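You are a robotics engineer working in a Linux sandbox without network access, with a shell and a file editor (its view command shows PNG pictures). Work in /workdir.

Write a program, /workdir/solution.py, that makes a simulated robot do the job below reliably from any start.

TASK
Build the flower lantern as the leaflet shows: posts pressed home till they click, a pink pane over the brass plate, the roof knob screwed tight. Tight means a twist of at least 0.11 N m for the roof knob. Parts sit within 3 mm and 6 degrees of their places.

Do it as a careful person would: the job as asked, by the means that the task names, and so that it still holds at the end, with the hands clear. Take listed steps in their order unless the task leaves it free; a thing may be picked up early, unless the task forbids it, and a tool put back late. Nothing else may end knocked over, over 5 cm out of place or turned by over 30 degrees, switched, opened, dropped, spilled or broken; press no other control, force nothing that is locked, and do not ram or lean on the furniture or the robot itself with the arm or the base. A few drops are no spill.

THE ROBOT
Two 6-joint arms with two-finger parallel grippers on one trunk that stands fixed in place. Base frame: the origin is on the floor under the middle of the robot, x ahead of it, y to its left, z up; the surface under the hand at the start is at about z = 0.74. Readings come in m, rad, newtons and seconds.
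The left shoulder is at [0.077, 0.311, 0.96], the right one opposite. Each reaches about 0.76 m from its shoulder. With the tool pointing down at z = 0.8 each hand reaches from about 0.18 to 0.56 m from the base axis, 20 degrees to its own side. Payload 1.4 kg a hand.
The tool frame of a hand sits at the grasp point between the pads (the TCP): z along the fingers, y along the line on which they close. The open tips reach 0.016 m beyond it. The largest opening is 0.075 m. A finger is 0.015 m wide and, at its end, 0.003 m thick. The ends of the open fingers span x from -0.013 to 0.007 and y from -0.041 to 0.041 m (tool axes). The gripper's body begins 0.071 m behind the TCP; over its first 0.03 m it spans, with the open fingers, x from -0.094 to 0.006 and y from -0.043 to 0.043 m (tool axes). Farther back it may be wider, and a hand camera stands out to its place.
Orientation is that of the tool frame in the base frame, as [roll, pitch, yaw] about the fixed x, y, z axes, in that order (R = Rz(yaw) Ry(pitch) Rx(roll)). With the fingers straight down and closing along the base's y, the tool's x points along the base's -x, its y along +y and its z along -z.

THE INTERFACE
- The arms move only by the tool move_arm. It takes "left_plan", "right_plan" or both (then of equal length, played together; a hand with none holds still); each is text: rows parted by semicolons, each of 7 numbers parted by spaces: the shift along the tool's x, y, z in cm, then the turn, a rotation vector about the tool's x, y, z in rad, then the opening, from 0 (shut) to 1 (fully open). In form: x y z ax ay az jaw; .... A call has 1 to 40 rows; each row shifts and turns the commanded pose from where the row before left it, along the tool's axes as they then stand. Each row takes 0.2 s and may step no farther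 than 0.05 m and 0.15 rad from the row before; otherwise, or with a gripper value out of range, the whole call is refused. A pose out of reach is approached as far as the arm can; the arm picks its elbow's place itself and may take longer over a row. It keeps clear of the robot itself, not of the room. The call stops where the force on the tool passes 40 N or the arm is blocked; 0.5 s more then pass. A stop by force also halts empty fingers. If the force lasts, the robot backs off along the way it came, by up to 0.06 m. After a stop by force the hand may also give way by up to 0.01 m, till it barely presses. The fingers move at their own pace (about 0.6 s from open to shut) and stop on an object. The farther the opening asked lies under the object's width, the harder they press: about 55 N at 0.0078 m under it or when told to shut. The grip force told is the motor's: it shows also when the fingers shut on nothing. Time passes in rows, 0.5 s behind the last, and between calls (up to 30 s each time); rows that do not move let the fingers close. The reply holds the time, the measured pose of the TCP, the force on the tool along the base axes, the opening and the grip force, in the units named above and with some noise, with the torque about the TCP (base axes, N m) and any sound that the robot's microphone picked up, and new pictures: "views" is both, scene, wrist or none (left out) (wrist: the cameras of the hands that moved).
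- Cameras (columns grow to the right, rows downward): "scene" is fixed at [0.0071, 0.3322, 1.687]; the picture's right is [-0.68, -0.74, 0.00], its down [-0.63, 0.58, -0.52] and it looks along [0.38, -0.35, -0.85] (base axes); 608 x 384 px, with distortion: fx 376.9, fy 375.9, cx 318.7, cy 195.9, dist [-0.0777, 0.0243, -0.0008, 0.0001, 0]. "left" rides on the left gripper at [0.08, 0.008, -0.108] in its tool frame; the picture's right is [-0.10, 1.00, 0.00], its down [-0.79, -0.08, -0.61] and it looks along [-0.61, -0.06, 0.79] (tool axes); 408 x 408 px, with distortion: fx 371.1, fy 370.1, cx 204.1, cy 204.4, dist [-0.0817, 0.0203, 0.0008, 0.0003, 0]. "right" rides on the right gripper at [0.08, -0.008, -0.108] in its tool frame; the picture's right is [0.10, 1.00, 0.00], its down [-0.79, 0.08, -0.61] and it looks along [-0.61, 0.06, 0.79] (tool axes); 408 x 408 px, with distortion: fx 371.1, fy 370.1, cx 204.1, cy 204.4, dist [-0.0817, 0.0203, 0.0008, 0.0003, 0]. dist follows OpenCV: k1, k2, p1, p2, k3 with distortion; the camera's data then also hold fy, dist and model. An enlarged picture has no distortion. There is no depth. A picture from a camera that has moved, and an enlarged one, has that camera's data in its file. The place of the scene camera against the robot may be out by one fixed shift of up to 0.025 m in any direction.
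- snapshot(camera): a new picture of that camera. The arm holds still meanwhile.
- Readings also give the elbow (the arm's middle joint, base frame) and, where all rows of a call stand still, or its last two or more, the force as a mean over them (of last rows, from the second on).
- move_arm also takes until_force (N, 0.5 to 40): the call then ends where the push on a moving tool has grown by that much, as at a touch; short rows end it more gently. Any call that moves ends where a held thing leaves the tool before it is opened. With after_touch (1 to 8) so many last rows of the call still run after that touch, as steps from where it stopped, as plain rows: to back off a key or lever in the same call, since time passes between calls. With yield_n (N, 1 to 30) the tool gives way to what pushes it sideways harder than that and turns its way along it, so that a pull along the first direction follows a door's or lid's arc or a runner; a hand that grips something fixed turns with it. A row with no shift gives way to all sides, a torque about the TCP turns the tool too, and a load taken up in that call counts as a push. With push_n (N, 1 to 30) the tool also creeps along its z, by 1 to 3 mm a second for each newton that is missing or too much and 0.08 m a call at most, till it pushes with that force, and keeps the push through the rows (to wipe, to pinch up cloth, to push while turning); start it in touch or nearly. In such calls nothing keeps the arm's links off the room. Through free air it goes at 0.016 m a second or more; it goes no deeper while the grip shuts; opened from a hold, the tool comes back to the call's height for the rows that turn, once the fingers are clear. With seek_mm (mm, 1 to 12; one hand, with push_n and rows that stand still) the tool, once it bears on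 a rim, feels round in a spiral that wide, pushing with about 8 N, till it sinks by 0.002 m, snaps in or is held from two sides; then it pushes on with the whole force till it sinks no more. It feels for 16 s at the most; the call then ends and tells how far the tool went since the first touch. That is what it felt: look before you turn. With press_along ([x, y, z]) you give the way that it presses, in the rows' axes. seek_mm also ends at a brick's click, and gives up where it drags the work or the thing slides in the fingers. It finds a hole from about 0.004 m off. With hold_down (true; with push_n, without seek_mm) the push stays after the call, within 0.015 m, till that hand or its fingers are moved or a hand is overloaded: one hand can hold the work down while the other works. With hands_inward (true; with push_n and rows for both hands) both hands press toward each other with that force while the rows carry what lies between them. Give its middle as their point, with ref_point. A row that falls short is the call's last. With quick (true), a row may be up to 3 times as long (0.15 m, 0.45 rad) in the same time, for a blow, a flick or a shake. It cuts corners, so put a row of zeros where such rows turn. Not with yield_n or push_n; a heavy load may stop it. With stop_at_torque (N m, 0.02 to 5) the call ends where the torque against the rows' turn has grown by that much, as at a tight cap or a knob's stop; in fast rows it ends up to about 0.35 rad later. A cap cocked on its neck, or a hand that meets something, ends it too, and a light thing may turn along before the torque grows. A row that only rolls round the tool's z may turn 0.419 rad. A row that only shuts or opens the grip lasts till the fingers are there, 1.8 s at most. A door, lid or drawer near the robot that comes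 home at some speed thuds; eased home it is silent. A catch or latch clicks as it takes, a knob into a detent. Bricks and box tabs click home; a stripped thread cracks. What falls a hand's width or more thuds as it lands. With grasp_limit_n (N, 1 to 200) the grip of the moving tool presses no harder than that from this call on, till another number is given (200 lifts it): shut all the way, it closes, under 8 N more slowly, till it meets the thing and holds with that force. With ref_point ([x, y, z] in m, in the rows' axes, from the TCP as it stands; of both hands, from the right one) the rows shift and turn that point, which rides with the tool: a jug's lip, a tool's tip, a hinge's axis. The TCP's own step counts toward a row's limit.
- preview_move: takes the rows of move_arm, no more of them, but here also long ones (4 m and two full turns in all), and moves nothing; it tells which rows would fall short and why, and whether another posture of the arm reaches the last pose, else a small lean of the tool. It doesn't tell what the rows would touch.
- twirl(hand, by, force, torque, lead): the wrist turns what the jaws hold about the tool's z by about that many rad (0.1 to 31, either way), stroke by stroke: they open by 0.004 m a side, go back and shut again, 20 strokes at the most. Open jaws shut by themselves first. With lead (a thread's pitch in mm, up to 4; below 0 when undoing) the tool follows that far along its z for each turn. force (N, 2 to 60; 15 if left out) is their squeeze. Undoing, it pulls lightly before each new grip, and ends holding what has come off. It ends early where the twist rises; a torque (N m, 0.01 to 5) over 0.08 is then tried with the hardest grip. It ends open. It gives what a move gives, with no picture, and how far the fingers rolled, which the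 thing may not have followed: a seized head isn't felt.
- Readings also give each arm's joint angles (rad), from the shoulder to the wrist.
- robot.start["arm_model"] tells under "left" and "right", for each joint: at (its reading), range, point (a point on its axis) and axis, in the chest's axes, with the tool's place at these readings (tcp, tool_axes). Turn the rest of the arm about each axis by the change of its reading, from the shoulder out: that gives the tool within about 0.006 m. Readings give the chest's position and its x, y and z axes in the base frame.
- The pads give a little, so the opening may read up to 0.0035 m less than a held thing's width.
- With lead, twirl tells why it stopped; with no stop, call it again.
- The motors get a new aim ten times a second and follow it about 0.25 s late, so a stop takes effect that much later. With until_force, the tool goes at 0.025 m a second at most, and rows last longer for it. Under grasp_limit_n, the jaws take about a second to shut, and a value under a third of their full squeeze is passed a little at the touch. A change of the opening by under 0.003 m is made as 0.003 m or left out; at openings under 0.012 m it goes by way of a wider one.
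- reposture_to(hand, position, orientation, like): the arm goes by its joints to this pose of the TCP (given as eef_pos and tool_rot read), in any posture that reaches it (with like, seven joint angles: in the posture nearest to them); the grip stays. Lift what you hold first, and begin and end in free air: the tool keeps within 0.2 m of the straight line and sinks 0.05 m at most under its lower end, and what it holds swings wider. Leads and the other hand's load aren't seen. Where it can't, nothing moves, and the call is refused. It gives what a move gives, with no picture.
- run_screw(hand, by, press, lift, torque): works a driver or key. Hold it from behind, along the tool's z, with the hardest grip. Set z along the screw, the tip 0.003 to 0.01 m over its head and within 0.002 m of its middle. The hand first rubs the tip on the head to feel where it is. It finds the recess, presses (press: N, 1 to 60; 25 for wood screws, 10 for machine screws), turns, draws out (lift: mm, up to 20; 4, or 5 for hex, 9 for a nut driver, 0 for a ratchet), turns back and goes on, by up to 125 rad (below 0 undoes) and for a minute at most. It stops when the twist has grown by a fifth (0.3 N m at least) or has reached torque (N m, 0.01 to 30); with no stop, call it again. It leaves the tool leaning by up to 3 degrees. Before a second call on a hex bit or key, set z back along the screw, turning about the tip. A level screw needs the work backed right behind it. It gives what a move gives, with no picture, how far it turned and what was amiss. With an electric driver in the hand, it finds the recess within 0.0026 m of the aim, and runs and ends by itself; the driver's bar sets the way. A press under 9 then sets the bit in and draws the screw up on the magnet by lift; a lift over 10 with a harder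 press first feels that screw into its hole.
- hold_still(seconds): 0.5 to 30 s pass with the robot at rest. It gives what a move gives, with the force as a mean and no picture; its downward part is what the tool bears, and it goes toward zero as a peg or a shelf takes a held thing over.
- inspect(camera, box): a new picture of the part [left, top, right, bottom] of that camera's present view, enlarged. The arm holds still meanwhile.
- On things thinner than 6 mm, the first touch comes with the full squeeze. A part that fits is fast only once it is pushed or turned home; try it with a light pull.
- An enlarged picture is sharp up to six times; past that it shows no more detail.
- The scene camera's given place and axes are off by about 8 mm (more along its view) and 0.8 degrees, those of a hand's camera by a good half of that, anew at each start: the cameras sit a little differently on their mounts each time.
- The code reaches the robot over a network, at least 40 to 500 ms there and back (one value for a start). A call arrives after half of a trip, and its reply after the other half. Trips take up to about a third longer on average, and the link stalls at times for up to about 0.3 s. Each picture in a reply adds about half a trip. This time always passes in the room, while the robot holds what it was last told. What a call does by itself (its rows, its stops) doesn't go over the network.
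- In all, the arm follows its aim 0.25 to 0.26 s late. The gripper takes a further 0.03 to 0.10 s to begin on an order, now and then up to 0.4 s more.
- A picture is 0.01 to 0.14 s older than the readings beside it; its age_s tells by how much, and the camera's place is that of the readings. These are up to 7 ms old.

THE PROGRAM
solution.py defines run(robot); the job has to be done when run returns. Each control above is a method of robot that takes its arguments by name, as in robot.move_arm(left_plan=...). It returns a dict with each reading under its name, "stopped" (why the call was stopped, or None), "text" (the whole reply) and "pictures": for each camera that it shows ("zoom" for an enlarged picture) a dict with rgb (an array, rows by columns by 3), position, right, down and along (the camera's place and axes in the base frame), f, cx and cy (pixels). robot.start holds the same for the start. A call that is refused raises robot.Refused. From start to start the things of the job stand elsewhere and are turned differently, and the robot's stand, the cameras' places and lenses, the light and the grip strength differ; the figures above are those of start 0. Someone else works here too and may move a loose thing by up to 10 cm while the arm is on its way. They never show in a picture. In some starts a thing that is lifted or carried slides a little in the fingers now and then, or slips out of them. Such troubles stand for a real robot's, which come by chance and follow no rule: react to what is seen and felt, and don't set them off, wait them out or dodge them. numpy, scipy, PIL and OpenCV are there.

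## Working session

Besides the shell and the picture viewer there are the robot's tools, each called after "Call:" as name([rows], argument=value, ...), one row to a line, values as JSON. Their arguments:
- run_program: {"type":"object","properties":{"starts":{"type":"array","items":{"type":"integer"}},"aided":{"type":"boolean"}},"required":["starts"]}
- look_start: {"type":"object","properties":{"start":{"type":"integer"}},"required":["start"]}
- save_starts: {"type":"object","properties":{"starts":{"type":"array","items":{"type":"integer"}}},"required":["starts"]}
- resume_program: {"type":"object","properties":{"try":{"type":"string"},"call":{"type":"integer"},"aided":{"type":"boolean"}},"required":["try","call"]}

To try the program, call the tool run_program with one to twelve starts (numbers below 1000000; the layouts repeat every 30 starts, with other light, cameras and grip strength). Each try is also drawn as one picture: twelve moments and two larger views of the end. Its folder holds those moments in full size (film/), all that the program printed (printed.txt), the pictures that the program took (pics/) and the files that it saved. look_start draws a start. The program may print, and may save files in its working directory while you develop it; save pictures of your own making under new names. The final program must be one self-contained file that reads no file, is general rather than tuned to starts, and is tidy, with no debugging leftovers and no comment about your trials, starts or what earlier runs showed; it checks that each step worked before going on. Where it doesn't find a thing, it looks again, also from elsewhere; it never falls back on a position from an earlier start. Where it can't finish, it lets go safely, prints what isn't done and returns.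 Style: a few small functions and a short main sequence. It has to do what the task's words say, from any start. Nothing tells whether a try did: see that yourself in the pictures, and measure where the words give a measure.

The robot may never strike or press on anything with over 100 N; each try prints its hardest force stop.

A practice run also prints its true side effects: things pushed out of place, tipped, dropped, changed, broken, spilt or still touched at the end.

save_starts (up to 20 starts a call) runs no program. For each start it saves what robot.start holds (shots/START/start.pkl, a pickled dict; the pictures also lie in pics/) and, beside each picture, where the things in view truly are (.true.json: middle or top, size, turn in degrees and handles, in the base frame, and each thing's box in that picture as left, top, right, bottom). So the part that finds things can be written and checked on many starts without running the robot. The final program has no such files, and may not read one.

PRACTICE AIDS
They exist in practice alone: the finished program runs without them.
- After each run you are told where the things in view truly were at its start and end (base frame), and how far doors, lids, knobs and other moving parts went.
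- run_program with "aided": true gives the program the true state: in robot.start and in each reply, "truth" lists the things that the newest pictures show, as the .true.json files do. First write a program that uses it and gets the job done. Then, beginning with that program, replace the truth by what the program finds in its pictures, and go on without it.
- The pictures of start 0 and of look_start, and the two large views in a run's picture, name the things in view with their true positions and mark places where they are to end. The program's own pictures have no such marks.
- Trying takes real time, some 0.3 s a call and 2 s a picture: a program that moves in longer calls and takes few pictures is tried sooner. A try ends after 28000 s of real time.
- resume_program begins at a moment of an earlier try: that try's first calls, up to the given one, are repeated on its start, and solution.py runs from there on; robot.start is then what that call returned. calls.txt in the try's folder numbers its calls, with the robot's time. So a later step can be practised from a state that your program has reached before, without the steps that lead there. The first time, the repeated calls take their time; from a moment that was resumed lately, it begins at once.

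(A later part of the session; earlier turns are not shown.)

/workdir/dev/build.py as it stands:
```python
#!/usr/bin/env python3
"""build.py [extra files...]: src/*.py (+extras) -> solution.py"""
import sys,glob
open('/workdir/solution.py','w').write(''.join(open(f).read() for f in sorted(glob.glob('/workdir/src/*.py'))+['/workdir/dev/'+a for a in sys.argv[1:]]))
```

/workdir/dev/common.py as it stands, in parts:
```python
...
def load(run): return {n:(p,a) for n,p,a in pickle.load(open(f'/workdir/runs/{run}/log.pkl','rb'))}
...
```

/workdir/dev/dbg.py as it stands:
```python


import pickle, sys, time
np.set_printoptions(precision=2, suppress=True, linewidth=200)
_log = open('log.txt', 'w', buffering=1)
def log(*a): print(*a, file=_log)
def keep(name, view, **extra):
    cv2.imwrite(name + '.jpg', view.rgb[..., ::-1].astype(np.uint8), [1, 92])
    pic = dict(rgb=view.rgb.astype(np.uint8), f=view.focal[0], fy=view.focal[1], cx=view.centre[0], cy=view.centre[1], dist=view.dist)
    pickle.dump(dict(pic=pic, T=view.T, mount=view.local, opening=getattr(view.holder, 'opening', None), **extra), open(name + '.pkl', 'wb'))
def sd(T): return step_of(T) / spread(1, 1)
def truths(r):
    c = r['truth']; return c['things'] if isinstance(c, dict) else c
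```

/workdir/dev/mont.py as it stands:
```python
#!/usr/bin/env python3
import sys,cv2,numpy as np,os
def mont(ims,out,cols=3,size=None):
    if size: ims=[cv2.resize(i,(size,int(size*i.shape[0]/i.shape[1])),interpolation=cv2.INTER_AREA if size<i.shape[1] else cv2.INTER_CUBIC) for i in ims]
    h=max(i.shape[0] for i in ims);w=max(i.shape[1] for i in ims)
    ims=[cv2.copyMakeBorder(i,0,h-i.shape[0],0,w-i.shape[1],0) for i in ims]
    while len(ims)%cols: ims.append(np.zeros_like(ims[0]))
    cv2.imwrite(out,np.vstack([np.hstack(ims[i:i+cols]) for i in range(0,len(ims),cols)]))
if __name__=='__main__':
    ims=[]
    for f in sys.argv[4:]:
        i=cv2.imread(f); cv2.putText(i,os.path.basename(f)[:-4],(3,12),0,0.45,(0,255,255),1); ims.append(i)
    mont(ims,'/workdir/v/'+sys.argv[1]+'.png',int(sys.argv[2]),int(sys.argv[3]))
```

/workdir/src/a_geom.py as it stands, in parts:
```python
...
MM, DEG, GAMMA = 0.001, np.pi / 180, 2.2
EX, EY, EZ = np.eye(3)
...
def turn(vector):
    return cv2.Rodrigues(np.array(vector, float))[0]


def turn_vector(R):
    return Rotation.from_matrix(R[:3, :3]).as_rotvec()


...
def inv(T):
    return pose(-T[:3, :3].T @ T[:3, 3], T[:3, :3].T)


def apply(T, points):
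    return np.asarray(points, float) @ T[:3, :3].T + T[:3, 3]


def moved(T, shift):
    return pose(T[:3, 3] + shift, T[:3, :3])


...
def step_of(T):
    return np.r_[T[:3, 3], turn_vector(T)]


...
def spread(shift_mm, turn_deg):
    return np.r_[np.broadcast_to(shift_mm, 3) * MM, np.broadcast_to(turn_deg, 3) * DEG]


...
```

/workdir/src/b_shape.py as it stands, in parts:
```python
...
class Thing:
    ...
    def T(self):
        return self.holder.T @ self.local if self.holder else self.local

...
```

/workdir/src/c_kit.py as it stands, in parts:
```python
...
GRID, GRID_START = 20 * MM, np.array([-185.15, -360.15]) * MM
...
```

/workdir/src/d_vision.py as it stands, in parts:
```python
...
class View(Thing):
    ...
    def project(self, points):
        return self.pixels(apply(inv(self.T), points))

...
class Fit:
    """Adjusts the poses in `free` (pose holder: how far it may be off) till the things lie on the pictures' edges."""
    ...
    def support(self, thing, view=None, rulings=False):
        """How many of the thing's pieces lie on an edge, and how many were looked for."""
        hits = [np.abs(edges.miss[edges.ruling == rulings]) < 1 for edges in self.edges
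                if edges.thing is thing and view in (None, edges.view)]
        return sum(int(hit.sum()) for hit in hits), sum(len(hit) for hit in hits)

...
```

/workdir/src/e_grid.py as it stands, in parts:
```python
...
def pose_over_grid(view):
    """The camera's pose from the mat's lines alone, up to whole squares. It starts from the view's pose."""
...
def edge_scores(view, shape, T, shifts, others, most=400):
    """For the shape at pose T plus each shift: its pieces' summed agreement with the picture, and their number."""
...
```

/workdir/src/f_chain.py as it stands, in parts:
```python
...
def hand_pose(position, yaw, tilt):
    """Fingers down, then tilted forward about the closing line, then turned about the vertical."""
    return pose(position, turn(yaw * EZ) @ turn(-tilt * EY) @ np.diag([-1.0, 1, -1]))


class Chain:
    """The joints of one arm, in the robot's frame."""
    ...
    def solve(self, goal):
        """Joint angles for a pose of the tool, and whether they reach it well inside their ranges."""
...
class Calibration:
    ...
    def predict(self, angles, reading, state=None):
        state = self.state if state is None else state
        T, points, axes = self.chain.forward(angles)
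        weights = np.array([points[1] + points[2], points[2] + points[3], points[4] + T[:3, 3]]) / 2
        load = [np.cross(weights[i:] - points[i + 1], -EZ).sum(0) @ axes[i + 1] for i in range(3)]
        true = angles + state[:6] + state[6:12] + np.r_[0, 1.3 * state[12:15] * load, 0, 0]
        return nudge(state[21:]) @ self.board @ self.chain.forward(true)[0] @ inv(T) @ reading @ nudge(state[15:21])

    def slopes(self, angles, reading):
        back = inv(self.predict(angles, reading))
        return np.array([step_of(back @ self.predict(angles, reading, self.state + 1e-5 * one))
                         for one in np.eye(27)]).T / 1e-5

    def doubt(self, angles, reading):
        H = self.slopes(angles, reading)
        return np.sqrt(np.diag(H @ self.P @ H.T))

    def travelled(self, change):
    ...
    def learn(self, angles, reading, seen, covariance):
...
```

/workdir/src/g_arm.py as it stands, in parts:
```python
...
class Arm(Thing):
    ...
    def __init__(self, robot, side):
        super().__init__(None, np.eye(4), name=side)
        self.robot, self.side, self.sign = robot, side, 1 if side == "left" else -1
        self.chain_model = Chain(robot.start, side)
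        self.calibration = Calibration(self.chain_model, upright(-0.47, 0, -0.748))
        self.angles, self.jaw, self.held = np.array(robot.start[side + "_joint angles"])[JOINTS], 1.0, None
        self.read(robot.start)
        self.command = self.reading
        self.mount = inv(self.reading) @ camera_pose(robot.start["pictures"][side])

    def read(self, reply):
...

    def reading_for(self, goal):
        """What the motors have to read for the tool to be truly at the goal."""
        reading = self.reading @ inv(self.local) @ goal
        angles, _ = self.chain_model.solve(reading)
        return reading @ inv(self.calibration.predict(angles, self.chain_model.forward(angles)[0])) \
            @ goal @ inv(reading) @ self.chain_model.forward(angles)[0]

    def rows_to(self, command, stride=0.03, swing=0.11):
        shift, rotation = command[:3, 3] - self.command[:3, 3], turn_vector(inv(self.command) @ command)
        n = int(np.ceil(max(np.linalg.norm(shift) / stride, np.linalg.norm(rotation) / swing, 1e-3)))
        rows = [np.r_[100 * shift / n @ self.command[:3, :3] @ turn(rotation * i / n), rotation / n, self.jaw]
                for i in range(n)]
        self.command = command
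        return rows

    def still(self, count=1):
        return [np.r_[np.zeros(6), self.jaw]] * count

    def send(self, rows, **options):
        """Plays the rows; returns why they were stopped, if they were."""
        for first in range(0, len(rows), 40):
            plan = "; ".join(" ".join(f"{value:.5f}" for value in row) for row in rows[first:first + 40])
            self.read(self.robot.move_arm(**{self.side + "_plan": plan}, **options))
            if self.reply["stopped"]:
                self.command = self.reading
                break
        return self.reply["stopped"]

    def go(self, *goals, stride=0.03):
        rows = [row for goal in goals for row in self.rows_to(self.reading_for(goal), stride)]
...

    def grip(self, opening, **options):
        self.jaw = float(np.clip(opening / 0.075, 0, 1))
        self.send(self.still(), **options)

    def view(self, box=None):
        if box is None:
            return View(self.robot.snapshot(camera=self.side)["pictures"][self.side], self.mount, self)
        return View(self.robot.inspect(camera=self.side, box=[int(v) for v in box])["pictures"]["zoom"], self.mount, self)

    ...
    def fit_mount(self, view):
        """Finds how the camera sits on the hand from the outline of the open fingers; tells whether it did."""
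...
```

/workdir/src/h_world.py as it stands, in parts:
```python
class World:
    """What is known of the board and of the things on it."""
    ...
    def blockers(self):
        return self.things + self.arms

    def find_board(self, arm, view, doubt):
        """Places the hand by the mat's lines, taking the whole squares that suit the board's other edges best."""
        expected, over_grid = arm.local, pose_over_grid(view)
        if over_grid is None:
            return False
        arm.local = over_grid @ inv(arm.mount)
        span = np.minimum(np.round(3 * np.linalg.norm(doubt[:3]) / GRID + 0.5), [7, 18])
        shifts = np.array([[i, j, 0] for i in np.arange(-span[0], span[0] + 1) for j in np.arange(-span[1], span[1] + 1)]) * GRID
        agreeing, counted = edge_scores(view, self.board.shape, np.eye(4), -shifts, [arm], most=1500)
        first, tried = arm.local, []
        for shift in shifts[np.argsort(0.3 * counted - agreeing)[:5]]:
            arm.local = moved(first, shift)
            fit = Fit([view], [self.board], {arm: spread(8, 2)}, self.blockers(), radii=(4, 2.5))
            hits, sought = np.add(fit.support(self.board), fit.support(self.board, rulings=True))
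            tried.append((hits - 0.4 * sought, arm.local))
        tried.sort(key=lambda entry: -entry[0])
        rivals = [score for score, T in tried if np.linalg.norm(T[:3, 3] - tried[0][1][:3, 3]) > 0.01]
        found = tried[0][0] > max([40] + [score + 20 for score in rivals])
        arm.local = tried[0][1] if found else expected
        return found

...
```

View /workdir/start0/pics/000_scene.png

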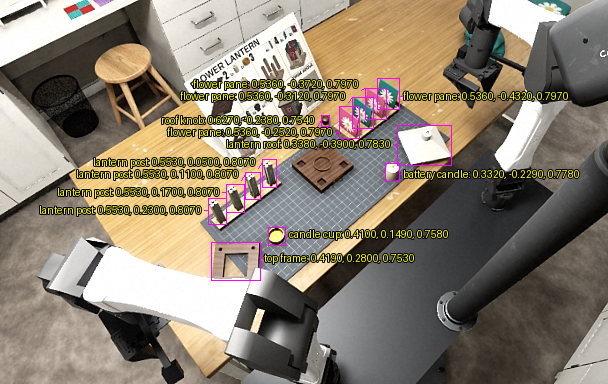

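```bash
cd /workdir && ls runs/* | head -120; ls shots/0 shots/0/pics; cat shots/0/pics/*scene*.true.json | head -c 3500; cat dev/models0.py; nproc; free -g
```

```text
runs/002_start1:
pics

runs/004_start19:
calls.txt
film
film.png
pics
printed.txt
solution.py

runs/005_start19:
calls.txt
film
film.png
leaf.png
leaf1.png
leaf2.png
leaf3.png
leaf4.png
pics
printed.txt
solution.py

runs/006_start22:
base1.png
base1_z0.png
base2.png
base2_z0.png
calls.txt
film
film.png
frame.png
frame_z0.png
log.pkl
panes.png
panes_z0.png
pics
posts.png
posts2.png
posts2_z0.png
posts_z0.png
printed.txt
roof.png
roof_z0.png
solution.py

runs/007_start15:
calls.txt
film
film.png
left19.png
left20.png
left21.png
left22.png
left23.png
left24.png
left25.png
left26.png
left27.png
left28.png
left29.png
left30.png
left31.png
left32.png
left33.png
left34.png
left35.png
left36.png
log.pkl
pics
printed.txt
right01.png
right02.png
right03.png
right04.png
right05.png
right06.png
right07.png
right08.png
right09.png
right10.png
right11.png
right12.png
right13.png
right14.png
right15.png
right16.png
right17.png
right18.png
scene.png
solution.py
start.pkl

runs/007_start22:
calls.txt
film
film.png
left19.png
left20.png
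left21.png
left22.png
left23.png
left24.png
left25.png
left26.png
left27.png
left28.png
left29.png
log.pkl
pics
printed.txt
right01.png
right02.png
right03.png
right04.png
right05.png
right06.png
right07.png
right08.png
shots/0:
pics
start.pkl

shots/0/pics:
000_left.json
000_left.png
000_left.true.json
000_right.json
000_right.png
000_right.true.json
000_scene.json
000_scene.png
000_scene.true.json
{"time_s": 0.0, "things": [{"name": "candle cup", "centre": [0.41, 0.149, 0.758], "size": [0.044, 0.044, 0.02], "yaw": -1.0, "tilt": 0, "foot_top_z": [0.748, 0.768], "box": [268, 227, 285, 245]}, {"name": "battery candle", "centre": [0.332, -0.229, 0.778], "size": [0.036, 0.036, 0.061], "yaw": -48.0, "tilt": 0, "foot_top_z": [0.748, 0.809], "box": [385, 163, 399, 181]}, {"name": "flower pane", "centre": [0.536, -0.252, 0.797], "size": [0.076, 0.003, 0.098], "yaw": 0.0, "tilt": 2, "foot_top_z": [0.748, 0.846], "box": [339, 106, 359, 138]}, {"name": "flower pane", "centre": [0.536, -0.312, 0.797], "size": [0.076, 0.003, 0.098], "yaw": 0.0, "tilt": 2, "foot_top_z": [0.748, 0.846], "box": [352, 97, 373, 128]}, {"name": "flower pane", "centre": [0.536, -0.432, 0.797], "size": [0.076, 0.003, 0.098], "yaw": 0.0, "tilt": 2, "foot_top_z": [0.748, 0.846], "box": [377, 78, 399, 109]}, {"name": "flower pane", "centre": [0.536, -0.372, 0.797], "size": [0.076, 0.003, 0.098], "yaw": 0.0, "tilt": 2, "foot_top_z": [0.748, 0.846], "box": [365, 88, 386, 119]}, {"name": "top frame", "centre": [0.419, 0.28, 0.753], "size": [0.122, 0.122, 0.011], "yaw": 48.0, "tilt": 5, "foot_top_z": [0.74, 0.767], "box": [211, 242, 260, 280]}, {"name": "lantern roof", "centre": [0.338, -0.39, 0.783], "size": [0.132, 0.132, 0.07], "yaw": -120.0, "tilt": 0, "foot_top_z": [0.748, 0.818], "box": [397, 125, 451, 165]},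 {"name": "lantern post", "centre": [0.553, 0.23, 0.807], "size": [0.02, 0.02, 0.118], "yaw": -90.0, "tilt": 0, "foot_top_z": [0.748, 0.866], "box": [208, 198, 226, 224]}, {"name": "lantern post", "centre": [0.553, 0.17, 0.807], "size": [0.02, 0.02, 0.118], "yaw": -90.0, "tilt": 0, "foot_top_z": [0.748, 0.866], "box": [226, 184, 244, 212]}, {"name": "lantern post", "centre": [0.553, 0.11, 0.807], "size": [0.02, 0.02, 0.118], "yaw": -90.0, "tilt": 0, "foot_top_z": [0.748, 0.866], "box": [245, 172, 260, 199]}, {"name": "lantern post", "centre": [0.553, 0.05, 0.807], "size": [0.02, 0.02, 0.118], "yaw": -90.0, "tilt": 0, "foot_top_z": [0.748, 0.866], "box": [262, 159, 276, 187]}, {"name": "roof knob", "centre": [0.627, -0.238, 0.754], "size": [0.028, 0.028, 0.028], "yaw": -126.0, "tilt": 0, "foot_top_z": [0.74, 0.768], "box": [321, 115, 329, 126]}]}GRID=0.02; GRID_START=np.array([-0.005,0])
PAR=dict(bh=66,bz=24,sp=45,sw=10.4,ro=28,ri=23,rz=30,gx=0,gy=0,gz=0,
  px=60,py=240,pwx=18,pwy=110,pz=12, qx=43,qy=-242,qwx=48,qwy=108,qz=18,
  postw=10,postz=110,gw=2.5,pinr=4,panew=38,panez=98)
def mk_board(P):
    s=Shape()
    for i in range(15):
        for j in range(37):
            x,y=-185+20*i+P['gx'],-360+20*j+P['gy']
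            if j<36: s.line([x,y+3,P['gz']],[x,y+17,P['gz']],kind=RULING,piece=20)
            if i<14: s.line([x+3,y,P['gz']],[x+17,y,P['gz']],kind=RULING,piece=20)
    s.solid(SQUARE*[150,380],[(1,-8),(1,0)],(-45,0),piece=15)
    s.solid(SQUARE,[(P['bh'],0),(P['bh'],P['bz'])])
    for c in SQUARE*P['sp']: s.hole(SQUARE,P['sw'],P['bz'],c,piece=7)
    s.surface(ROUND,[(40,P['bz']),(P['ro'],P['bz']),(P['ro'],P['rz']),(P['ri'],P['rz']),(P['ri'],P['bz']),(10,P['bz'])],piece=9)
    s.solid(SQUARE*[P['pwx'],P['pwy']],[(1,0),(1,P['pz'])],(P['px'],P['py']),piece=9)
    s.solid(SQUARE*[P['qwx'],P['qwy']],[(1,0),(1,P['qz'])],(P['qx'],P['qy']),piece=9)
    for k in range(4):
        at=(60,150+60*k)
        s.solid(SQUARE,[(P['postw'],0),(P['postw'],P['postz'])],at,piece=7)
        s.block(SQUARE*[38,3],(1,0),(1,98),(43,-152-60*k))
    return s.done()
def mk_fingers(opening=75):
    s=Shape()
    for sg in(-1,1):
        pts=np.array([[x,sg*(opening/2+y),z] for x,y,z in [(-14,-1,18),(8,-1,18),(-14,5,18),(8,5,18),(-90,-1,-71),(10,-1,-71),(-90,10,-71),(10,20,-71)]])*MM
        from scipy.spatial import ConvexHull
        eq=np.unique(ConvexHull(pts).equations.round(6),axis=0); s.blocks.append((eq[:,:3],-eq[:,3]+0.002))
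    s.block(SQUARE*[52,60],(1,-110),(1,-60),(-44,0))
    return s.done()
def fitpar(mk,P,names,fits_fn,thing,iters=3,verbose=True):
    """Gauss-Newton over shape parameters, marginalising the free poses."""
    for it in range(iters):
        thing.shape=mk(P); fits=fits_fn()
        D=[]
        for n in names:
            for h in(0.02,-0.02):
                s2=mk({**P,n:P[n]+h})
                if s2.middle.shape==thing.shape.middle.shape and np.abs(s2.middle-thing.shape.middle).max()<1e-3: D.append((s2.middle-thing.shape.middle)/h);break
            else: raise Exception(n)
        D=np.array(D); H=np.eye(len(names))/25; g=np.zeros(len(names))
        for f in fits:
            sig=np.concatenate([f.free[n] for n in f.nodes]); m=len(sig)
            A=np.zeros((m+len(names),)*2); b=np.zeros(m+len(names)); A[:m,:m]=np.diag(sig**-2)
            for e in f.edges:
                rows,miss,w=e.equations(1.5 if it<iters-1 else 0.8)
                Jm=np.zeros((len(rows),len(b)))
                for i,node in enumerate(f.nodes):
                    sign=(node in e.thing.chain())-(node in e.view.chain()); R,p=node.T[:3,:3],node.T[:3,3]
                    Jm[:,6*i:6*i+6]=sign*np.c_[rows[:,:3]@R,(rows[:,3:]-np.cross(p,rows[:,:3]))@R]
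                if e.thing.shape is thing.shape: Jm[:,m:]=np.einsum('nk,pnk->np',rows[:,:3]@e.thing.T[:3,:3],D[:,e.index])
                A+=Jm.T@(w[:,None]*Jm); b+=Jm.T@(w*miss)
            K=A[m:,:m]@np.linalg.inv(A[:m,:m]); H+=A[m:,m:]-K@A[:m,m:]; g+=b[m:]-K@b[:m]
        d=np.linalg.solve(H,g); sd=np.sqrt(np.diag(np.linalg.inv(H)))
        for n,x in zip(names,d): P[n]+=x
    if verbose: print(' '.join(f'{n}={P[n]:.2f}({s:.2f})' for n,s in zip(names,sd)))
    thing.shape=mk(P)
2
               total        used        free      shared  buff/cache   available
Mem:               3           0           3           0           0           3
Swap:              0           0           0
```

```bash
cd /workdir && python3 - <<'E'
import pickle,numpy as np,cv2,sys
sys.path.insert(0,'dev')
from mont import mont
ims=[]
for s in range(30):
    st=pickle.load(open(f'shots/{s}/start.pkl','rb'))
    p=st['pictures']['scene']
    print(s,np.round(p['position'],2),np.round(p['along'],2),round(p['f']),p['rgb'].shape)
    if s in (1,3,5,8,10,13,17,20,26): ims.append(p['rgb'][...,::-1].copy())
mont(ims,'v/sc.png',3,500)
E
```

```text
0 [0.01 0.33 1.69] [ 0.38 -0.35 -0.85] 377 (384, 608, 3)
1 [0.19 0.51 1.64] [ 0.24 -0.5  -0.84] 340 (384, 608, 3)
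2 [0.22 0.77 1.49] [ 0.25 -0.68 -0.69] 422 (384, 608, 3)
3 [ 0.1  -1.05  1.59] [ 0.28  0.75 -0.59] 498 (384, 608, 3)
4 [ 0.07 -0.97  2.21] [ 0.18  0.58 -0.79] 498 (384, 608, 3)
5 [0.01 0.61 1.89] [ 0.31 -0.5  -0.81] 498 (384, 608, 3)
6 [0.03 0.5  1.63] [ 0.34 -0.43 -0.84] 375 (384, 608, 3)
7 [0.45 0.83 1.31] [-0.07 -0.88 -0.47] 498 (384, 608, 3)
8 [ 0.22 -0.6   1.56] [ 0.17  0.58 -0.79] 341 (384, 608, 3)
9 [ 0.21 -0.56  1.62] [ 0.19  0.51 -0.84] 334 (384, 608, 3)
10 [ 0.24 -0.6   1.62] [ 0.16  0.57 -0.81] 406 (384, 608, 3)
11 [ 0.28 -1.67  2.19] [ 0.05  0.79 -0.61] 498 (384, 608, 3)
12 [ 0.26 -0.44  1.75] [ 0.1   0.32 -0.94] 316 (384, 608, 3)
13 [-0.61  0.85  1.95] [ 0.61 -0.51 -0.61] 498 (384, 608, 3)
14 [-0.3  -1.08  2.04] [ 0.41  0.62 -0.67] 498 (384, 608, 3)
15 [-0.64  0.59  2.02] [ 0.63 -0.36 -0.69] 498 (384, 608, 3)
16 [0.14 0.49 1.65] [ 0.22 -0.47 -0.85] 339 (384, 608, 3)
17 [-0.14  1.25  1.84] [ 0.31 -0.75 -0.59] 498 (384, 608, 3)
18 [0.08 0.84 1.51] [ 0.35 -0.77 -0.54] 498 (384, 608, 3)
19 [ 0.2  -0.05  1.81] [ 0.24 -0.04 -0.97] 498 (384, 608, 3)
20 [0.18 0.75 1.94] [ 0.21 -0.5  -0.84] 498 (384, 608, 3)
21 [-0.01 -0.13  2.13] [ 0.3   0.12 -0.95] 498 (384, 608, 3)
22 [ 0.24 -0.09  1.8 ] [ 0.12 -0.   -0.99] 400 (384, 608, 3)
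23 [ 0.2  -0.65  1.55] [ 0.21  0.58 -0.79] 336 (384, 608, 3)
24 [ 0.09 -0.82  1.39] [ 0.39  0.67 -0.63] 400 (384, 608, 3)
25 [-0.91 -1.47  2.03] [ 0.6   0.61 -0.52] 498 (384, 608, 3)
26 [ 0.3  -0.65  1.41] [ 0.21  0.73 -0.65] 377 (384, 608, 3)
27 [ 0.18 -0.09  1.82] [ 0.19  0.08 -0.98] 432 (384, 608, 3)
28 [ 0.28 -0.51  1.64] [ 0.05  0.58 -0.81] 371 (384, 608, 3)
29 [-0.26 -1.08  1.14] [ 0.55  0.81 -0.21] 498 (384, 608, 3)
```

View /workdir/v/sc.png

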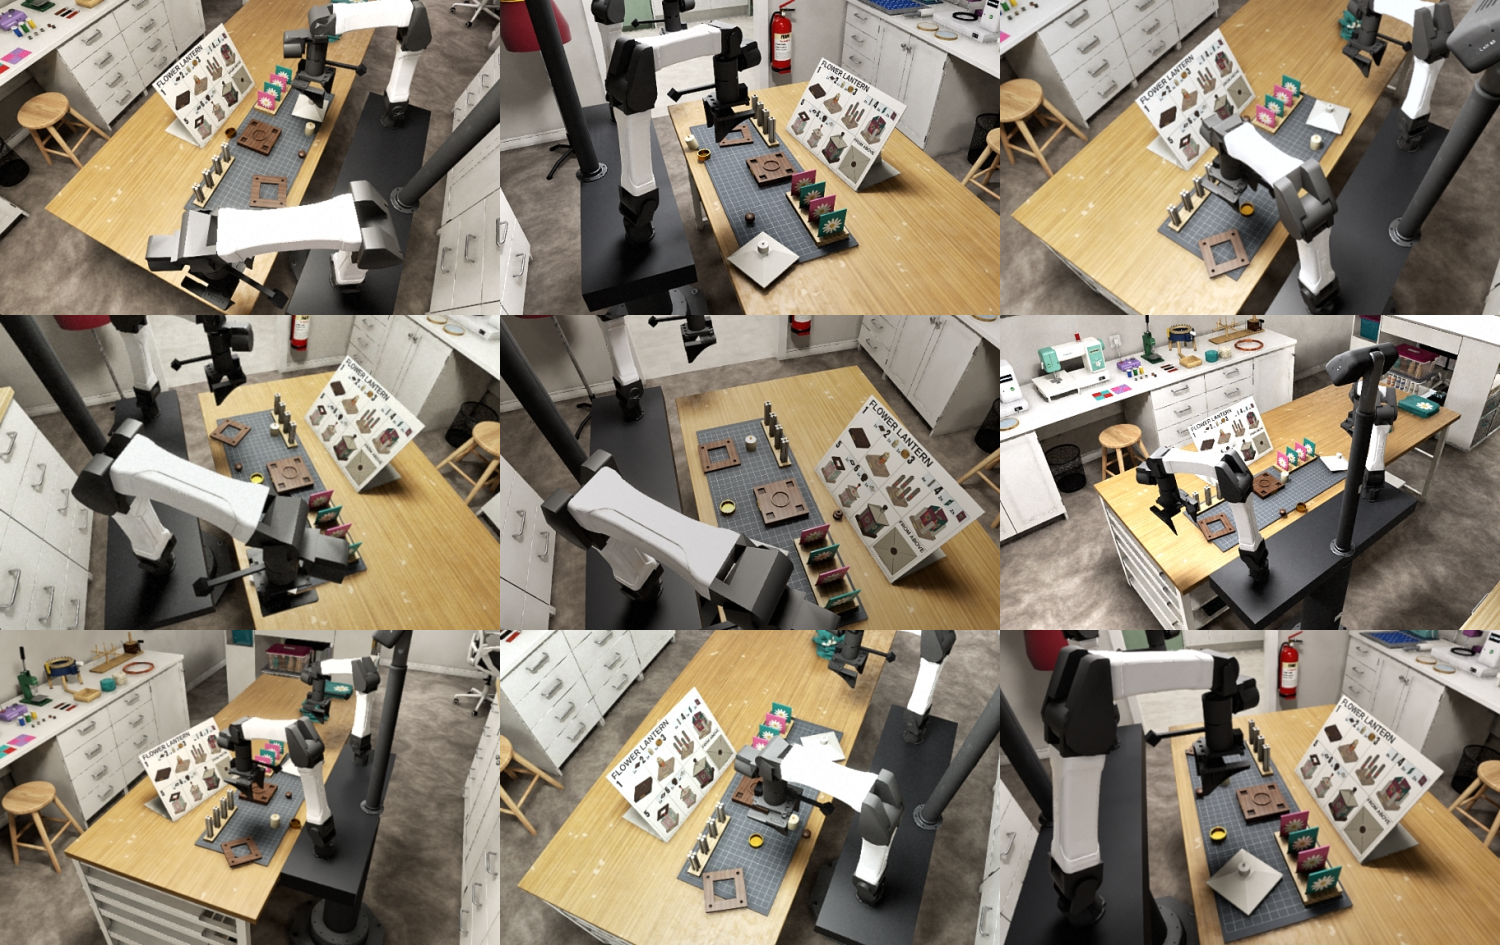

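```bash
cd /workdir && cat > dev/t10.py <<'E'
from common import *
import collections
st=pickle.load(open('/workdir/shots/0/start.pkl','rb'))
C={s:Chain(st,s) for s in('left','right')}
lay=collections.defaultdict(list)
for s in range(30):
    t=json.load(open(f'/workdir/shots/{s}/pics/000_scene.true.json'))['things']
    allt=sum([json.load(open(f))['things'] for f in glob.glob(f'/workdir/shots/{s}/pics/*.true.json')],[])
    ps=[x['centre'] for x in allt if x['name']=='lantern post']; qs=[x['centre'] for x in allt if x['name']=='flower pane']
    bx=round(ps[0][0]-.06,3) if ps else round(qs[0][0]-.043,3)
    by=round(min(p[1] for p in ps)-.15,2) if len({p[1] for p in ps})==4 else round(max(q[1] for q in qs)+.152,2)
    lay[bx,by].append(s)
print(dict(lay))
def rng(side,p,yaws):
    out=[]
    for yaw in yaws:
        ok=[t for t in range(-40,85,5) if C[side].solve(hand_pose(p,yaw*DEG,t*DEG))[1]]
        if ok: out.append(f'{yaw}:{ok[0]}..{ok[-1]}')
    return ','.join(out) or '-'
for (bx,by) in sorted(lay):
    print(bx,by)
    for side in('left','right'):
        r=[]
        for n,dx,dy,yaws in(('F',-.045,0,(90,-90)),('B',.045,0,(90,-90)),('L',0,.045,(0,)),('R',0,-.045,(0,))):
            r.append(n+' '+rng(side,[bx+dx,by+dy,.748+.125+.088],yaws))
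        for k in(0,1,2,3): r.append(f'k{k} '+rng(side,[bx+.043,by-.152-.06*k,.748+.115],(0,)))
        print('  ',side[0],' | '.join(r))
E
cd dev && python3 t10.py
```

```text
{(0.493, -0.1): [0, 1, 12, 13, 19, 21, 22, 23, 24, 29], (0.493, 0.1): [2], (0.493, -0.05): [3, 5, 8, 16], (0.493, 0.0): [4, 15, 26], (0.443, 0.05): [6, 11], (0.443, -0.05): [7, 9, 17], (0.443, -0.1): [10, 27], (0.443, 0.0): [14], (0.493, -0.2): [18, 25], (0.493, 0.05): [20], (0.443, 0.1): [28]}
0.443 -0.1
   l F -90:30..80 | B -90:50..80 | L 0:30..80 | R 0:50..80 | k0 - | k1 - | k2 - | k3 -
   r F 90:-5..80,-90:-40..0 | B 90:20..80,-90:-40..-5 | L 0:10..80 | R 0:5..80 | k0 0:-5..80 | k1 0:-5..80 | k2 0:-5..80 | k3 0:0..80
0.443 -0.05
   l F -90:20..80 | B -90:40..80 | L 0:20..80 | R 0:40..80 | k0 0:65..80 | k1 - | k2 - | k3 -
   r F 90:5..80,-90:-40..-25 | B 90:25..80,-90:-40..-10 | L 0:15..80 | R 0:10..80 | k0 0:-5..80 | k1 0:-5..80 | k2 0:-5..80 | k3 0:-5..80
0.443 0.0
   l F -90:10..80 | B -90:35..80 | L 0:10..80 | R 0:25..80 | k0 0:50..80 | k1 0:70..80 | k2 - | k3 -
   r F 90:10..80 | B 90:35..80 | L 0:25..80 | R 0:10..80 | k0 0:0..80 | k1 0:-5..80 | k2 0:-5..80 | k3 0:-5..80
0.443 0.05
   l F 90:-40..-25,-90:5..80 | B 90:-40..-10,-90:25..80 | L 0:10..80 | R 0:15..80 | k0 0:35..80 | k1 0:55..80 | k2 0:75..80 | k3 -
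   r F 90:20..80 | B 90:40..80 | L 0:40..80 | R 0:20..80 | k0 0:0..80 | k1 0:0..80 | k2 0:-5..80 | k3 0:-5..80
0.443 0.1
   l F 90:-40..0,-90:-5..80 | B 90:-40..-5,-90:20..80 | L 0:5..80 | R 0:10..80 | k0 0:25..80 | k1 0:40..80 | k2 0:55..80 | k3 0:80..80
   r F 90:30..80 | B 90:50..80 | L 0:50..80 | R 0:30..80 | k0 0:10..80 | k1 0:0..80 | k2 0:0..80 | k3 0:-5..80
0.493 -0.2
   l F -90:55..80 | B -90:80..80 | L 0:60..80 | R - | k0 - | k1 - | k2 - | k3 -
   r F 90:-10..70,-90:-40..15 | B -90:-40..-40 | L 0:10..80 | R 0:10..80 | k0 0:5..80 | k1 0:10..80 | k2 0:10..80 | k3 0:20..80
0.493 -0.1
   l F -90:40..80 | B -90:65..80 | L 0:40..80 | R 0:60..80 | k0 - | k1 - | k2 - | k3 -
   r F 90:10..80,-90:-40..0 | B 90:45..80,-90:-40..-25 | L 0:20..80 | R 0:10..80 | k0 0:5..80 | k1 0:5..80 | k2 0:5..80 | k3 0:10..80
0.493 -0.05
   l F -90:30..80 | B -90:60..80 | L 0:30..80 | R 0:45..80 | k0 0:80..80 | k1 - | k2 - | k3 -
   r F 90:15..80,-90:-40..-10 | B 90:45..80,-90:-40..-25 | L 0:25..80 | R 0:15..80 | k0 0:5..80 | k1 0:5..80 | k2 0:5..80 | k3 0:5..80
0.493 0.0
   l F -90:20..80 | B 90:-40..-35,-90:50..80 | L 0:20..80 | R 0:35..80 | k0 0:60..80 | k1 - | k2 - | k3 -
   r F 90:20..80 | B 90:50..80,-90:-40..-35 | L 0:35..80 | R 0:20..80 | k0 0:10..80 | k1 0:5..80 | k2 0:5..80 | k3 0:5..80
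0.493 0.05
   l F 90:-40..-10,-90:15..80 | B 90:-40..-25,-90:45..80 | L 0:15..80 | R 0:25..80 | k0 0:45..80 | k1 0:65..80 | k2 - | k3 -
   r F 90:30..80 | B 90:60..80 | L 0:45..80 | R 0:30..80 | k0 0:15..80 | k1 0:10..80 | k2 0:5..80 | k3 0:5..80
0.493 0.1
   l F 90:-40..0,-90:10..80 | B 90:-40..-25,-90:45..80 | L 0:10..80 | R 0:20..80 | k0 0:35..80 | k1 0:50..80 | k2 0:65..80 | k3 -
   r F 90:40..80 | B 90:65..80 | L 0:60..80 | R 0:40..80 | k0 0:20..80 | k1 0:15..80 | k2 0:10..80 | k3 0:5..80
```

```bash
cd /workdir && python3 - <<'E'
import re
s=open('src/f_chain.py').read()
s=s.replace('''    def doubt(self, angles, reading):
        H = self.slopes(angles, reading)
        return np.sqrt(np.diag(H @ self.P @ H.T))
''','''    def covariance(self, angles, reading):
        H = self.slopes(angles, reading)
        return H @ self.P @ H.T

    def adopt_board(self, other):
        self.state[21:] = other.state[21:]
        self.P[21:, 21:] = other.P[21:, 21:] + np.diag(spread(2, 0.2) ** 2)
''')
open('src/f_chain.py','w').write(s)
s=open('src/h_world.py').read()
i=s.index('    def find_board')
s=s[:i]+'''    def place_over_grid(self, arm, view, covariance):
        """Places the hand by the mat's lines; of the whole squares that may be, it takes those that suit the picture."""
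        expected, over_grid = arm.local, pose_over_grid(view)
        if over_grid is None:
            return False
        first = over_grid @ inv(arm.mount)
        shifts = np.array([[i, j, 0] for i in range(-7, 8) for j in range(-18, 19)]) * GRID
        astray = step_of(inv(expected) @ first) + np.c_[shifts @ expected[:3, :3], np.zeros_like(shifts)]
        strain = (astray @ np.linalg.inv(covariance + np.diag(spread(2, 0.5) ** 2)) * astray).sum(1)
        shifts, arm.local = shifts[strain < min(strain.min() + 16, 50)], first
        if len(shifts) > 5:
            agreeing, counted = edge_scores(view, self.board.shape, np.eye(4), -shifts, [arm], most=1500)
            shifts = shifts[np.argsort(0.3 * counted - agreeing)[:5]]
        tried = []
        for shift in shifts:
            arm.local = moved(first, shift)
            fit = Fit([view], [self.board], {arm: spread(8, 2)}, self.blockers(), radii=(4, 2.5))
            hits, sought = np.add(fit.support(self.board), fit.support(self.board, rulings=True))
            tried.append((hits - 0.4 * sought, arm.local))
        tried.sort(key=lambda entry: -entry[0])
        rivals = [score for score, T in tried if np.linalg.norm(T[:3, 3] - tried[0][1][:3, 3]) > 0.01]
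        found = bool(tried) and tried[0][0] > max([20] + [score + 30 for score in rivals])
        arm.local = tried[0][1] if found else expected
        self.last = [round(t[0]) for t in tried]
        return found

    def locate(self, arm, view):
        """Refines the hand's pose from a picture of its camera; tells whether the picture bore that out."""
        expected, covariance = arm.local, arm.calibration.covariance(arm.angles, arm.reading)
        doubt = np.sqrt(np.diag(covariance))
        if (doubt > spread(3, 0.8)).any() and not self.place_over_grid(arm, view, covariance):
            return False
        fit = Fit([view], [self.board], {arm: np.minimum(2 * doubt, spread(5, 1.5))}, self.blockers(), radii=(9, 4, 2))
        hits, sought = np.add(fit.support(self.board), fit.support(self.board, rulings=True))
        if hits < max(30, 0.45 * sought):
            arm.local = expected
            return False
        arm.learn(fit)
        return True
'''
open('src/h_world.py','w').write(s)
E
cat > dev/x2.py <<'E'
def run(robot):
    W = World(robot); n = 0
    for arm in W.arms:
        s = arm.sign
        arm.send(arm.rows_to(hand_pose([0.25, s * 0.42, 0.99], 0, 0)))
    def visit(arm, x, y, z, yaw, tilt):
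        nonlocal n
        s = arm.sign
        arm.send(arm.rows_to(hand_pose([x, s * y, z], s * yaw * DEG, tilt * DEG)) + arm.still())
        v = arm.view(); T0 = arm.T; t = time.time(); W.last = None
        d = np.sqrt(np.diag(arm.calibration.covariance(arm.angles, arm.reading))) / spread(1, 1)
        ok = W.locate(arm, v)
        log(arm.side, ok, W.last, sd(inv(T0) @ arm.T), d, round(time.time() - t, 1))
        keep(f'{arm.side}{n:02d}', v, ok=ok); n += 1
        return v
    for arm in W.arms:
        arm.send(arm.rows_to(hand_pose([0.27, arm.sign * .13, .98], 0, 0)) + arm.still())
        log('mount', arm.fit_mount(arm.view()))
        v = arm.view()
        T0 = arm.local; W.last = None
        ok = W.place_over_grid(arm, v, arm.calibration.covariance(arm.angles, arm.reading))
        log('first', arm.side, ok, W.last, arm.T[:3, 3] - T0[:3, 3]); arm.local = T0
        keep(f'first{arm.side}', v, angles=arm.angles, reading=arm.reading)
        arm.send(arm.rows_to(hand_pose([0.25, arm.sign * 0.42, 0.99], 0, 0)))
E
cd dev && ./build.py dbg.py x2.py
```

```text
(no output)
```

Call:
run_program(starts=[18,28,2])

```text
start 18: the program ran to its end; ended at 18 s after 10 calls; force stops 0; side effects: none; picture: runs/010_start18/film.png
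truly, at the start (base frame, m): candle cup middle [0.607, -0.212, 0.756], turned -153.0 degrees; battery candle middle [0.386, -0.211, 0.778], turned -77.0 degrees; flower pane middle [0.536, -0.352, 0.797], turned 0.0 degrees; flower pane middle [0.536, -0.412, 0.797], turned 0.0 degrees; flower pane middle [0.536, -0.532, 0.797], turned 0.0 degrees; flower pane middle [0.536, -0.472, 0.797], turned 0.0 degrees; top frame middle [0.381, 0.159, 0.753], turned -99.0 degrees; lantern roof middle [0.387, -0.528, 0.783], turned -91.0 degrees; lantern post middle [0.553, 0.13, 0.807], turned -90.0 degrees; lantern post middle [0.553, 0.07, 0.807], turned -90.0 degrees; lantern post middle [0.553, 0.01, 0.807], turned -90.0 degrees; lantern post middle [0.553, -0.05, 0.807], turned -90.0 degrees; roof knob middle [0.367, -0.368, 0.762], turned 61.0 degrees; lantern base middle [0.493, -0.2, 0.763], turned -90.0 degrees; work board middle [0.448, -0.2, 0.753], turned -90.0 degrees
truly, at the end (base frame, m): battery candle middle [0.386, -0.211, 0.778], turned -77.0 degrees; flower pane middle [0.536, -0.352, 0.797], turned 0.0 degrees; flower pane middle [0.536, -0.412, 0.797], turned 0.0 degrees; flower pane middle [0.536, -0.532, 0.797], turned 0.0 degrees; flower pane middle [0.536, -0.472, 0.797], turned 0.0 degrees; top frame middle [0.381, 0.159, 0.753], turned -99.0 degrees; lantern roof middle [0.387, -0.528, 0.783], turned -91.0 degrees; lantern post middle [0.553, 0.13, 0.807], turned -90.0 degrees; lantern post middle [0.553, 0.07, 0.807], turned -90.0 degrees; lantern post middle [0.553, 0.01, 0.807], turned -90.0 degrees; roof knob middle [0.367, -0.368, 0.762], turned 61.0 degrees; work board middle [0.448, -0.2, 0.753], turned -90.0 degrees; lantern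 base middle [0.493, -0.2, 0.763], turned -90.0 degrees

start 28: the program ran to its end; ended at 16 s after 10 calls; force stops 0; side effects: none; picture: runs/010_start28/film.png
truly, at the start (base frame, m): candle cup middle [0.233, 0.02, 0.755], turned 58.0 degrees; battery candle middle [0.25, 0.151, 0.778], turned -112.0 degrees; flower pane middle [0.486, -0.052, 0.797], turned 0.0 degrees; flower pane middle [0.486, -0.112, 0.797], turned 0.0 degrees; flower pane middle [0.486, -0.232, 0.797], turned 0.0 degrees; flower pane middle [0.486, -0.172, 0.797], turned 0.0 degrees; top frame middle [0.329, 0.455, 0.753], turned 110.0 degrees; lantern roof middle [0.309, -0.225, 0.783], turned 112.0 degrees; lantern post middle [0.503, 0.43, 0.807], turned -90.0 degrees; lantern post middle [0.503, 0.37, 0.807], turned -90.0 degrees; lantern post middle [0.503, 0.31, 0.807], turned -90.0 degrees; lantern post middle [0.503, 0.25, 0.807], turned -90.0 degrees; roof knob middle [0.315, -0.088, 0.762], turned 42.0 degrees; lantern base middle [0.443, 0.1, 0.763], turned -90.0 degrees; work board middle [0.398, 0.1, 0.753], turned -90.0 degrees
truly, at the end (base frame, m): candle cup middle [0.233, 0.02, 0.755], turned 58.0 degrees; battery candle middle [0.25, 0.151, 0.778], turned -112.0 degrees; flower pane middle [0.486, -0.052, 0.797], turned 0.0 degrees; flower pane middle [0.486, -0.112, 0.797], turned 0.0 degrees; flower pane middle [0.486, -0.232, 0.797], turned 0.0 degrees; flower pane middle [0.486, -0.172, 0.797], turned 0.0 degrees; top frame middle [0.329, 0.455, 0.753], turned 110.0 degrees; lantern roof middle [0.309, -0.225, 0.783], turned 112.0 degrees; lantern post middle [0.503, 0.43, 0.807], turned -90.0 degrees; lantern post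 middle [0.503, 0.37, 0.807], turned -90.0 degrees; lantern post middle [0.503, 0.31, 0.807], turned -90.0 degrees; lantern post middle [0.503, 0.25, 0.807], turned -90.0 degrees; roof knob middle [0.315, -0.088, 0.762], turned 42.0 degrees; lantern base middle [0.443, 0.1, 0.763], turned -90.0 degrees

start 2: the program ran to its end; ended at 15 s after 10 calls; force stops 0; side effects: none; picture: runs/010_start2/film.png
truly, at the start (base frame, m): candle cup middle [0.462, 0.228, 0.758], turned 154.0 degrees; flower pane middle [0.536, -0.052, 0.797], turned 0.0 degrees; flower pane middle [0.536, -0.112, 0.797], turned 0.0 degrees; flower pane middle [0.536, -0.232, 0.797], turned 0.0 degrees; flower pane middle [0.536, -0.172, 0.797], turned 0.0 degrees; top frame middle [0.439, 0.407, 0.753], turned -127.0 degrees; lantern roof middle [0.359, -0.249, 0.783], turned 128.0 degrees; lantern post middle [0.553, 0.43, 0.807], turned -90.0 degrees; lantern post middle [0.553, 0.37, 0.807], turned -90.0 degrees; lantern post middle [0.553, 0.31, 0.807], turned -90.0 degrees; lantern post middle [0.553, 0.25, 0.807], turned -90.0 degrees
truly, at the end (base frame, m): candle cup middle [0.462, 0.228, 0.758], turned 154.0 degrees; battery candle middle [0.316, 0.151, 0.778], turned 46.0 degrees; flower pane middle [0.536, -0.052, 0.797], turned 0.0 degrees; flower pane middle [0.536, -0.112, 0.797], turned 0.0 degrees; flower pane middle [0.536, -0.232, 0.797], turned 0.0 degrees; flower pane middle [0.536, -0.172, 0.797], turned 0.0 degrees; top frame middle [0.439, 0.407, 0.753], turned -127.0 degrees; lantern roof middle [0.359, -0.249, 0.783], turned 128.0 degrees; lantern post middle [0.553, 0.43, 0.807], turned -90.0 degrees; lantern post middle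 [0.553, 0.37, 0.807], turned -90.0 degrees; lantern post middle [0.553, 0.31, 0.807], turned -90.0 degrees; lantern post middle [0.553, 0.25, 0.807], turned -90.0 degrees; roof knob middle [0.281, -0.096, 0.754], turned -101.0 degrees
```

```bash
cd /workdir && cat runs/010_start*/log.txt; dev/mont.py a 6 260 runs/010_start*/first*.jpg
```

```text
mount True
first left False [87, 82, 82, 55, 5] [0. 0. 0.]
mount True
first right True [312, 198, 192, 190, 182] [-0.02  0.19  0.  ]
mount True
first left True [337, 178, 157, 155, 154] [-0.02 -0.1   0.  ]
mount True
first right False [171, 160, 155, 150, 126] [0. 0. 0.]
mount True
first left True [349, 227, 214, 212, 107] [ 0.03 -0.1   0.  ]
mount True
first right True [85, 36, -69, -74, -82] [ 0.03 -0.11 -0.  ]
```

View /workdir/v/a.png

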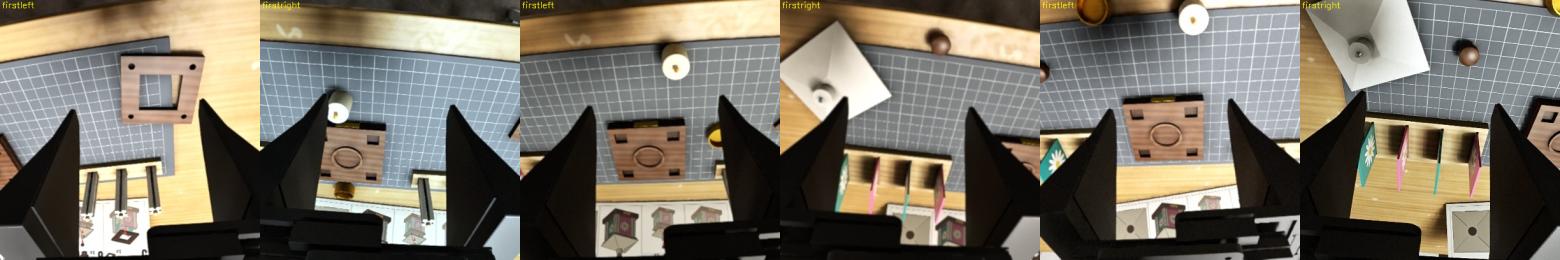

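```bash
cd /workdir && python3 - <<'E'
s=open('src/g_arm.py').read()
i=s.index('    def reading_for'); j=s.index('    def grip(')
s=s[:i]+'''    def reading_for(self, goal):
        """What the motors have to read for the tool to be truly at the goal."""
        reading = self.reading @ inv(self.local) @ goal
        angles, _ = self.chain_model.solve(reading)
        return reading @ inv(self.calibration.predict(angles, reading)) @ goal

    def rows(self, start, end, stride=0.03, swing=0.11):
        shift, rotation = end[:3, 3] - start[:3, 3], turn_vector(inv(start) @ end)
        n = int(np.ceil(max(np.linalg.norm(shift) / stride, np.linalg.norm(rotation) / swing, 1e-3)))
        return [np.r_[100 * shift / n @ start[:3, :3] @ turn(rotation * i / n), rotation / n, self.jaw]
                for i in range(n)]

    def still(self, count=1):
        return [np.r_[np.zeros(6), self.jaw]] * count

    def send(self, rows, **options):
        """Plays the rows; returns why they were stopped, if they were."""
        for first in range(0, len(rows), 40):
            plan = "; ".join(" ".join(f"{value:.5f}" for value in row) for row in rows[first:first + 40])
            self.read(self.robot.move_arm(**{self.side + "_plan": plan}, **options))
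            if self.reply["stopped"]:
                break
        return self.reply["stopped"]

    def go(self, *goals, stride=0.03):
        stations = [self.reading] + [self.reading_for(goal) for goal in goals]
        return self.send([row for leg in zip(stations, stations[1:]) for row in self.rows(*leg, stride)] + self.still())

'''+s[j:]
s=s.replace("        self.command = self.reading\n","")
open('src/g_arm.py','w').write(s)
s=open('src/h_world.py').read()
s=s.replace("score + 30 for","score + (60 if len(strain[strain < 16]) > 9 else 25) for")
open('src/h_world.py','w').write(s)
E
cat >> dev/dbg.py <<'E'
def raw_go(arm, *goals):
    st = [arm.reading] + list(goals)
    return arm.send([r for leg in zip(st, st[1:]) for r in arm.rows(*leg)] + arm.still())
def boot(robot):
    W = World(robot)
    for arm in W.arms: raw_go(arm, hand_pose([0.25, arm.sign * 0.42, 0.99], 0, 0))
    found = None
    for arm in W.arms + W.arms:
        if getattr(arm, 'ok', 0): continue
        raw_go(arm, hand_pose([0.27, arm.sign * .13, .98], 0, 0))
        v = arm.view(); arm.fit_mount(v)
        if found: arm.calibration.adopt_board(found.calibration); arm.read(arm.reply)
        arm.ok = W.locate(arm, v); log('boot', arm.side, arm.ok)
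        if arm.ok: found = arm
        raw_go(arm, hand_pose([0.25, arm.sign * 0.42, 0.99], 0, 0))
    return W
def true_parts(start):
    out = {}
    for t in truths(start): out.setdefault(t['name'], []).append(t)
    return out
def zoom_on(arm, v, points, pad=8):
    px = v.project(np.array(points)); lo, hi = px.min(0) - pad, px.max(0) + pad
    half = min(max((hi - lo).max() / 2, 34), 200); c = np.clip((lo + hi) / 2, half, 408 - half)
    return arm.view([*(c - half), *(c + half)])
E
cat > dev/x3.py <<'E'
def run(robot):
    W = boot(robot)
    B = np.array([.493, -.1, .748])
    L, R = W.arms
    jobs = [(L, 'cup', [.410, .149, .758], 28), (L, 'frame', [.419, .28, .753], 85), (L, 'post', [.553, .11, .85], 22), (L, 'postfoot', [.553, .11, .77], 22),
            (R, 'candle', [.332, -.229, .778], 38), (R, 'roof', [.338, -.39, .783], 90), (R, 'boss', [.338, -.39, .806], 20), (R, 'knob', [.627, -.238, .754], 20),
            (R, 'pane', [.536, -.312, .797], 55), (R, 'base', [.493, -.1, .77], 75), (R, 'socket', [.448, -.145, .768], 20)]
    last = L
    for arm, name, p, r in jobs:
        if arm is not last: raw_go(last, hand_pose([0.25, last.sign * 0.42, 0.99], 0, 0))
        last = arm
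        p = np.array(p) - B
        for k, (yaw, tilt, ang) in enumerate([(0, -10, 17), (-35, 10, 28), (35, 10, 28), (0, 35, 28)]):
            T = hand_pose([0, 0, 0], yaw * DEG, tilt * DEG)
            cam = apply(T, [0.08, 0, -0.108]); way = turn(yaw * DEG * EZ) @ [np.sin((tilt + ang) * DEG), 0, -np.cos((tilt + ang) * DEG)]
            z = max(0.16, p[2] + .06)
            d = (z + cam[2] - p[2]) / -way[2]
            T[:3, 3] = p - d * way - cam
            rd = arm.reading_for(T)
            if not arm.chain_model.solve(rd)[1] or rd[0, 3] < .2 or rd[0, 3] > .6: log(name, k, 'no reach'); continue
            arm.go(T); v = arm.view(); T0 = arm.T; ok = W.locate(arm, v)
            log(name, k, ok, sd(inv(T) @ T0), sd(inv(T0) @ arm.T))
            keep(f'{name}{k}', v, ok=ok)
            z = zoom_on(arm, v, p + r * MM * np.r_[np.eye(3), -np.eye(3)], 0)
            keep(f'{name}{k}z', z, ok=ok)
E
cd dev && ./build.py dbg.py x3.py
```

```text
(no output)
```

Call:
run_program(starts=[0])

```text
start 0: the program ran to its end; ended at 130 s after 114 calls; force stops 0; side effects: none; picture: runs/011_start0/film.png
truly, at the start (base frame, m): candle cup middle [0.41, 0.149, 0.758], turned -1.0 degrees; battery candle middle [0.332, -0.229, 0.778], turned -48.0 degrees; flower pane middle [0.536, -0.252, 0.797], turned 0.0 degrees; flower pane middle [0.536, -0.312, 0.797], turned 0.0 degrees; flower pane middle [0.536, -0.432, 0.797], turned 0.0 degrees; flower pane middle [0.536, -0.372, 0.797], turned 0.0 degrees; top frame middle [0.419, 0.28, 0.753], turned 48.0 degrees; lantern roof middle [0.338, -0.39, 0.783], turned -120.0 degrees; lantern post middle [0.553, 0.23, 0.807], turned -90.0 degrees; lantern post middle [0.553, 0.17, 0.807],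 turned -90.0 degrees; lantern post middle [0.553, 0.11, 0.807], turned -90.0 degrees; lantern post middle [0.553, 0.05, 0.807], turned -90.0 degrees; roof knob middle [0.627, -0.238, 0.754], turned -126.0 degrees
truly, at the end (base frame, m): candle cup middle [0.41, 0.149, 0.758], turned -1.0 degrees; battery candle middle [0.332, -0.229, 0.778], turned -48.0 degrees; flower pane middle [0.536, -0.252, 0.797], turned 0.0 degrees; flower pane middle [0.536, -0.312, 0.797], turned 0.0 degrees; flower pane middle [0.536, -0.432, 0.797], turned 0.0 degrees; flower pane middle [0.536, -0.372, 0.797], turned 0.0 degrees; top frame middle [0.419, 0.28, 0.753], turned 48.0 degrees; lantern roof middle [0.338, -0.39, 0.783], turned -120.0 degrees; lantern post middle [0.553, 0.23, 0.807], turned -90.0 degrees; lantern post middle [0.553, 0.17, 0.807], turned -90.0 degrees; lantern post middle [0.553, 0.11, 0.807], turned -90.0 degrees; lantern post middle [0.553, 0.05, 0.807], turned -90.0 degrees; roof knob middle [0.627, -0.238, 0.754], turned -126.0 degrees; work board middle [0.448, -0.1, 0.753], turned -90.0 degrees; lantern base middle [0.493, -0.1, 0.763], turned -90.0 degrees
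```

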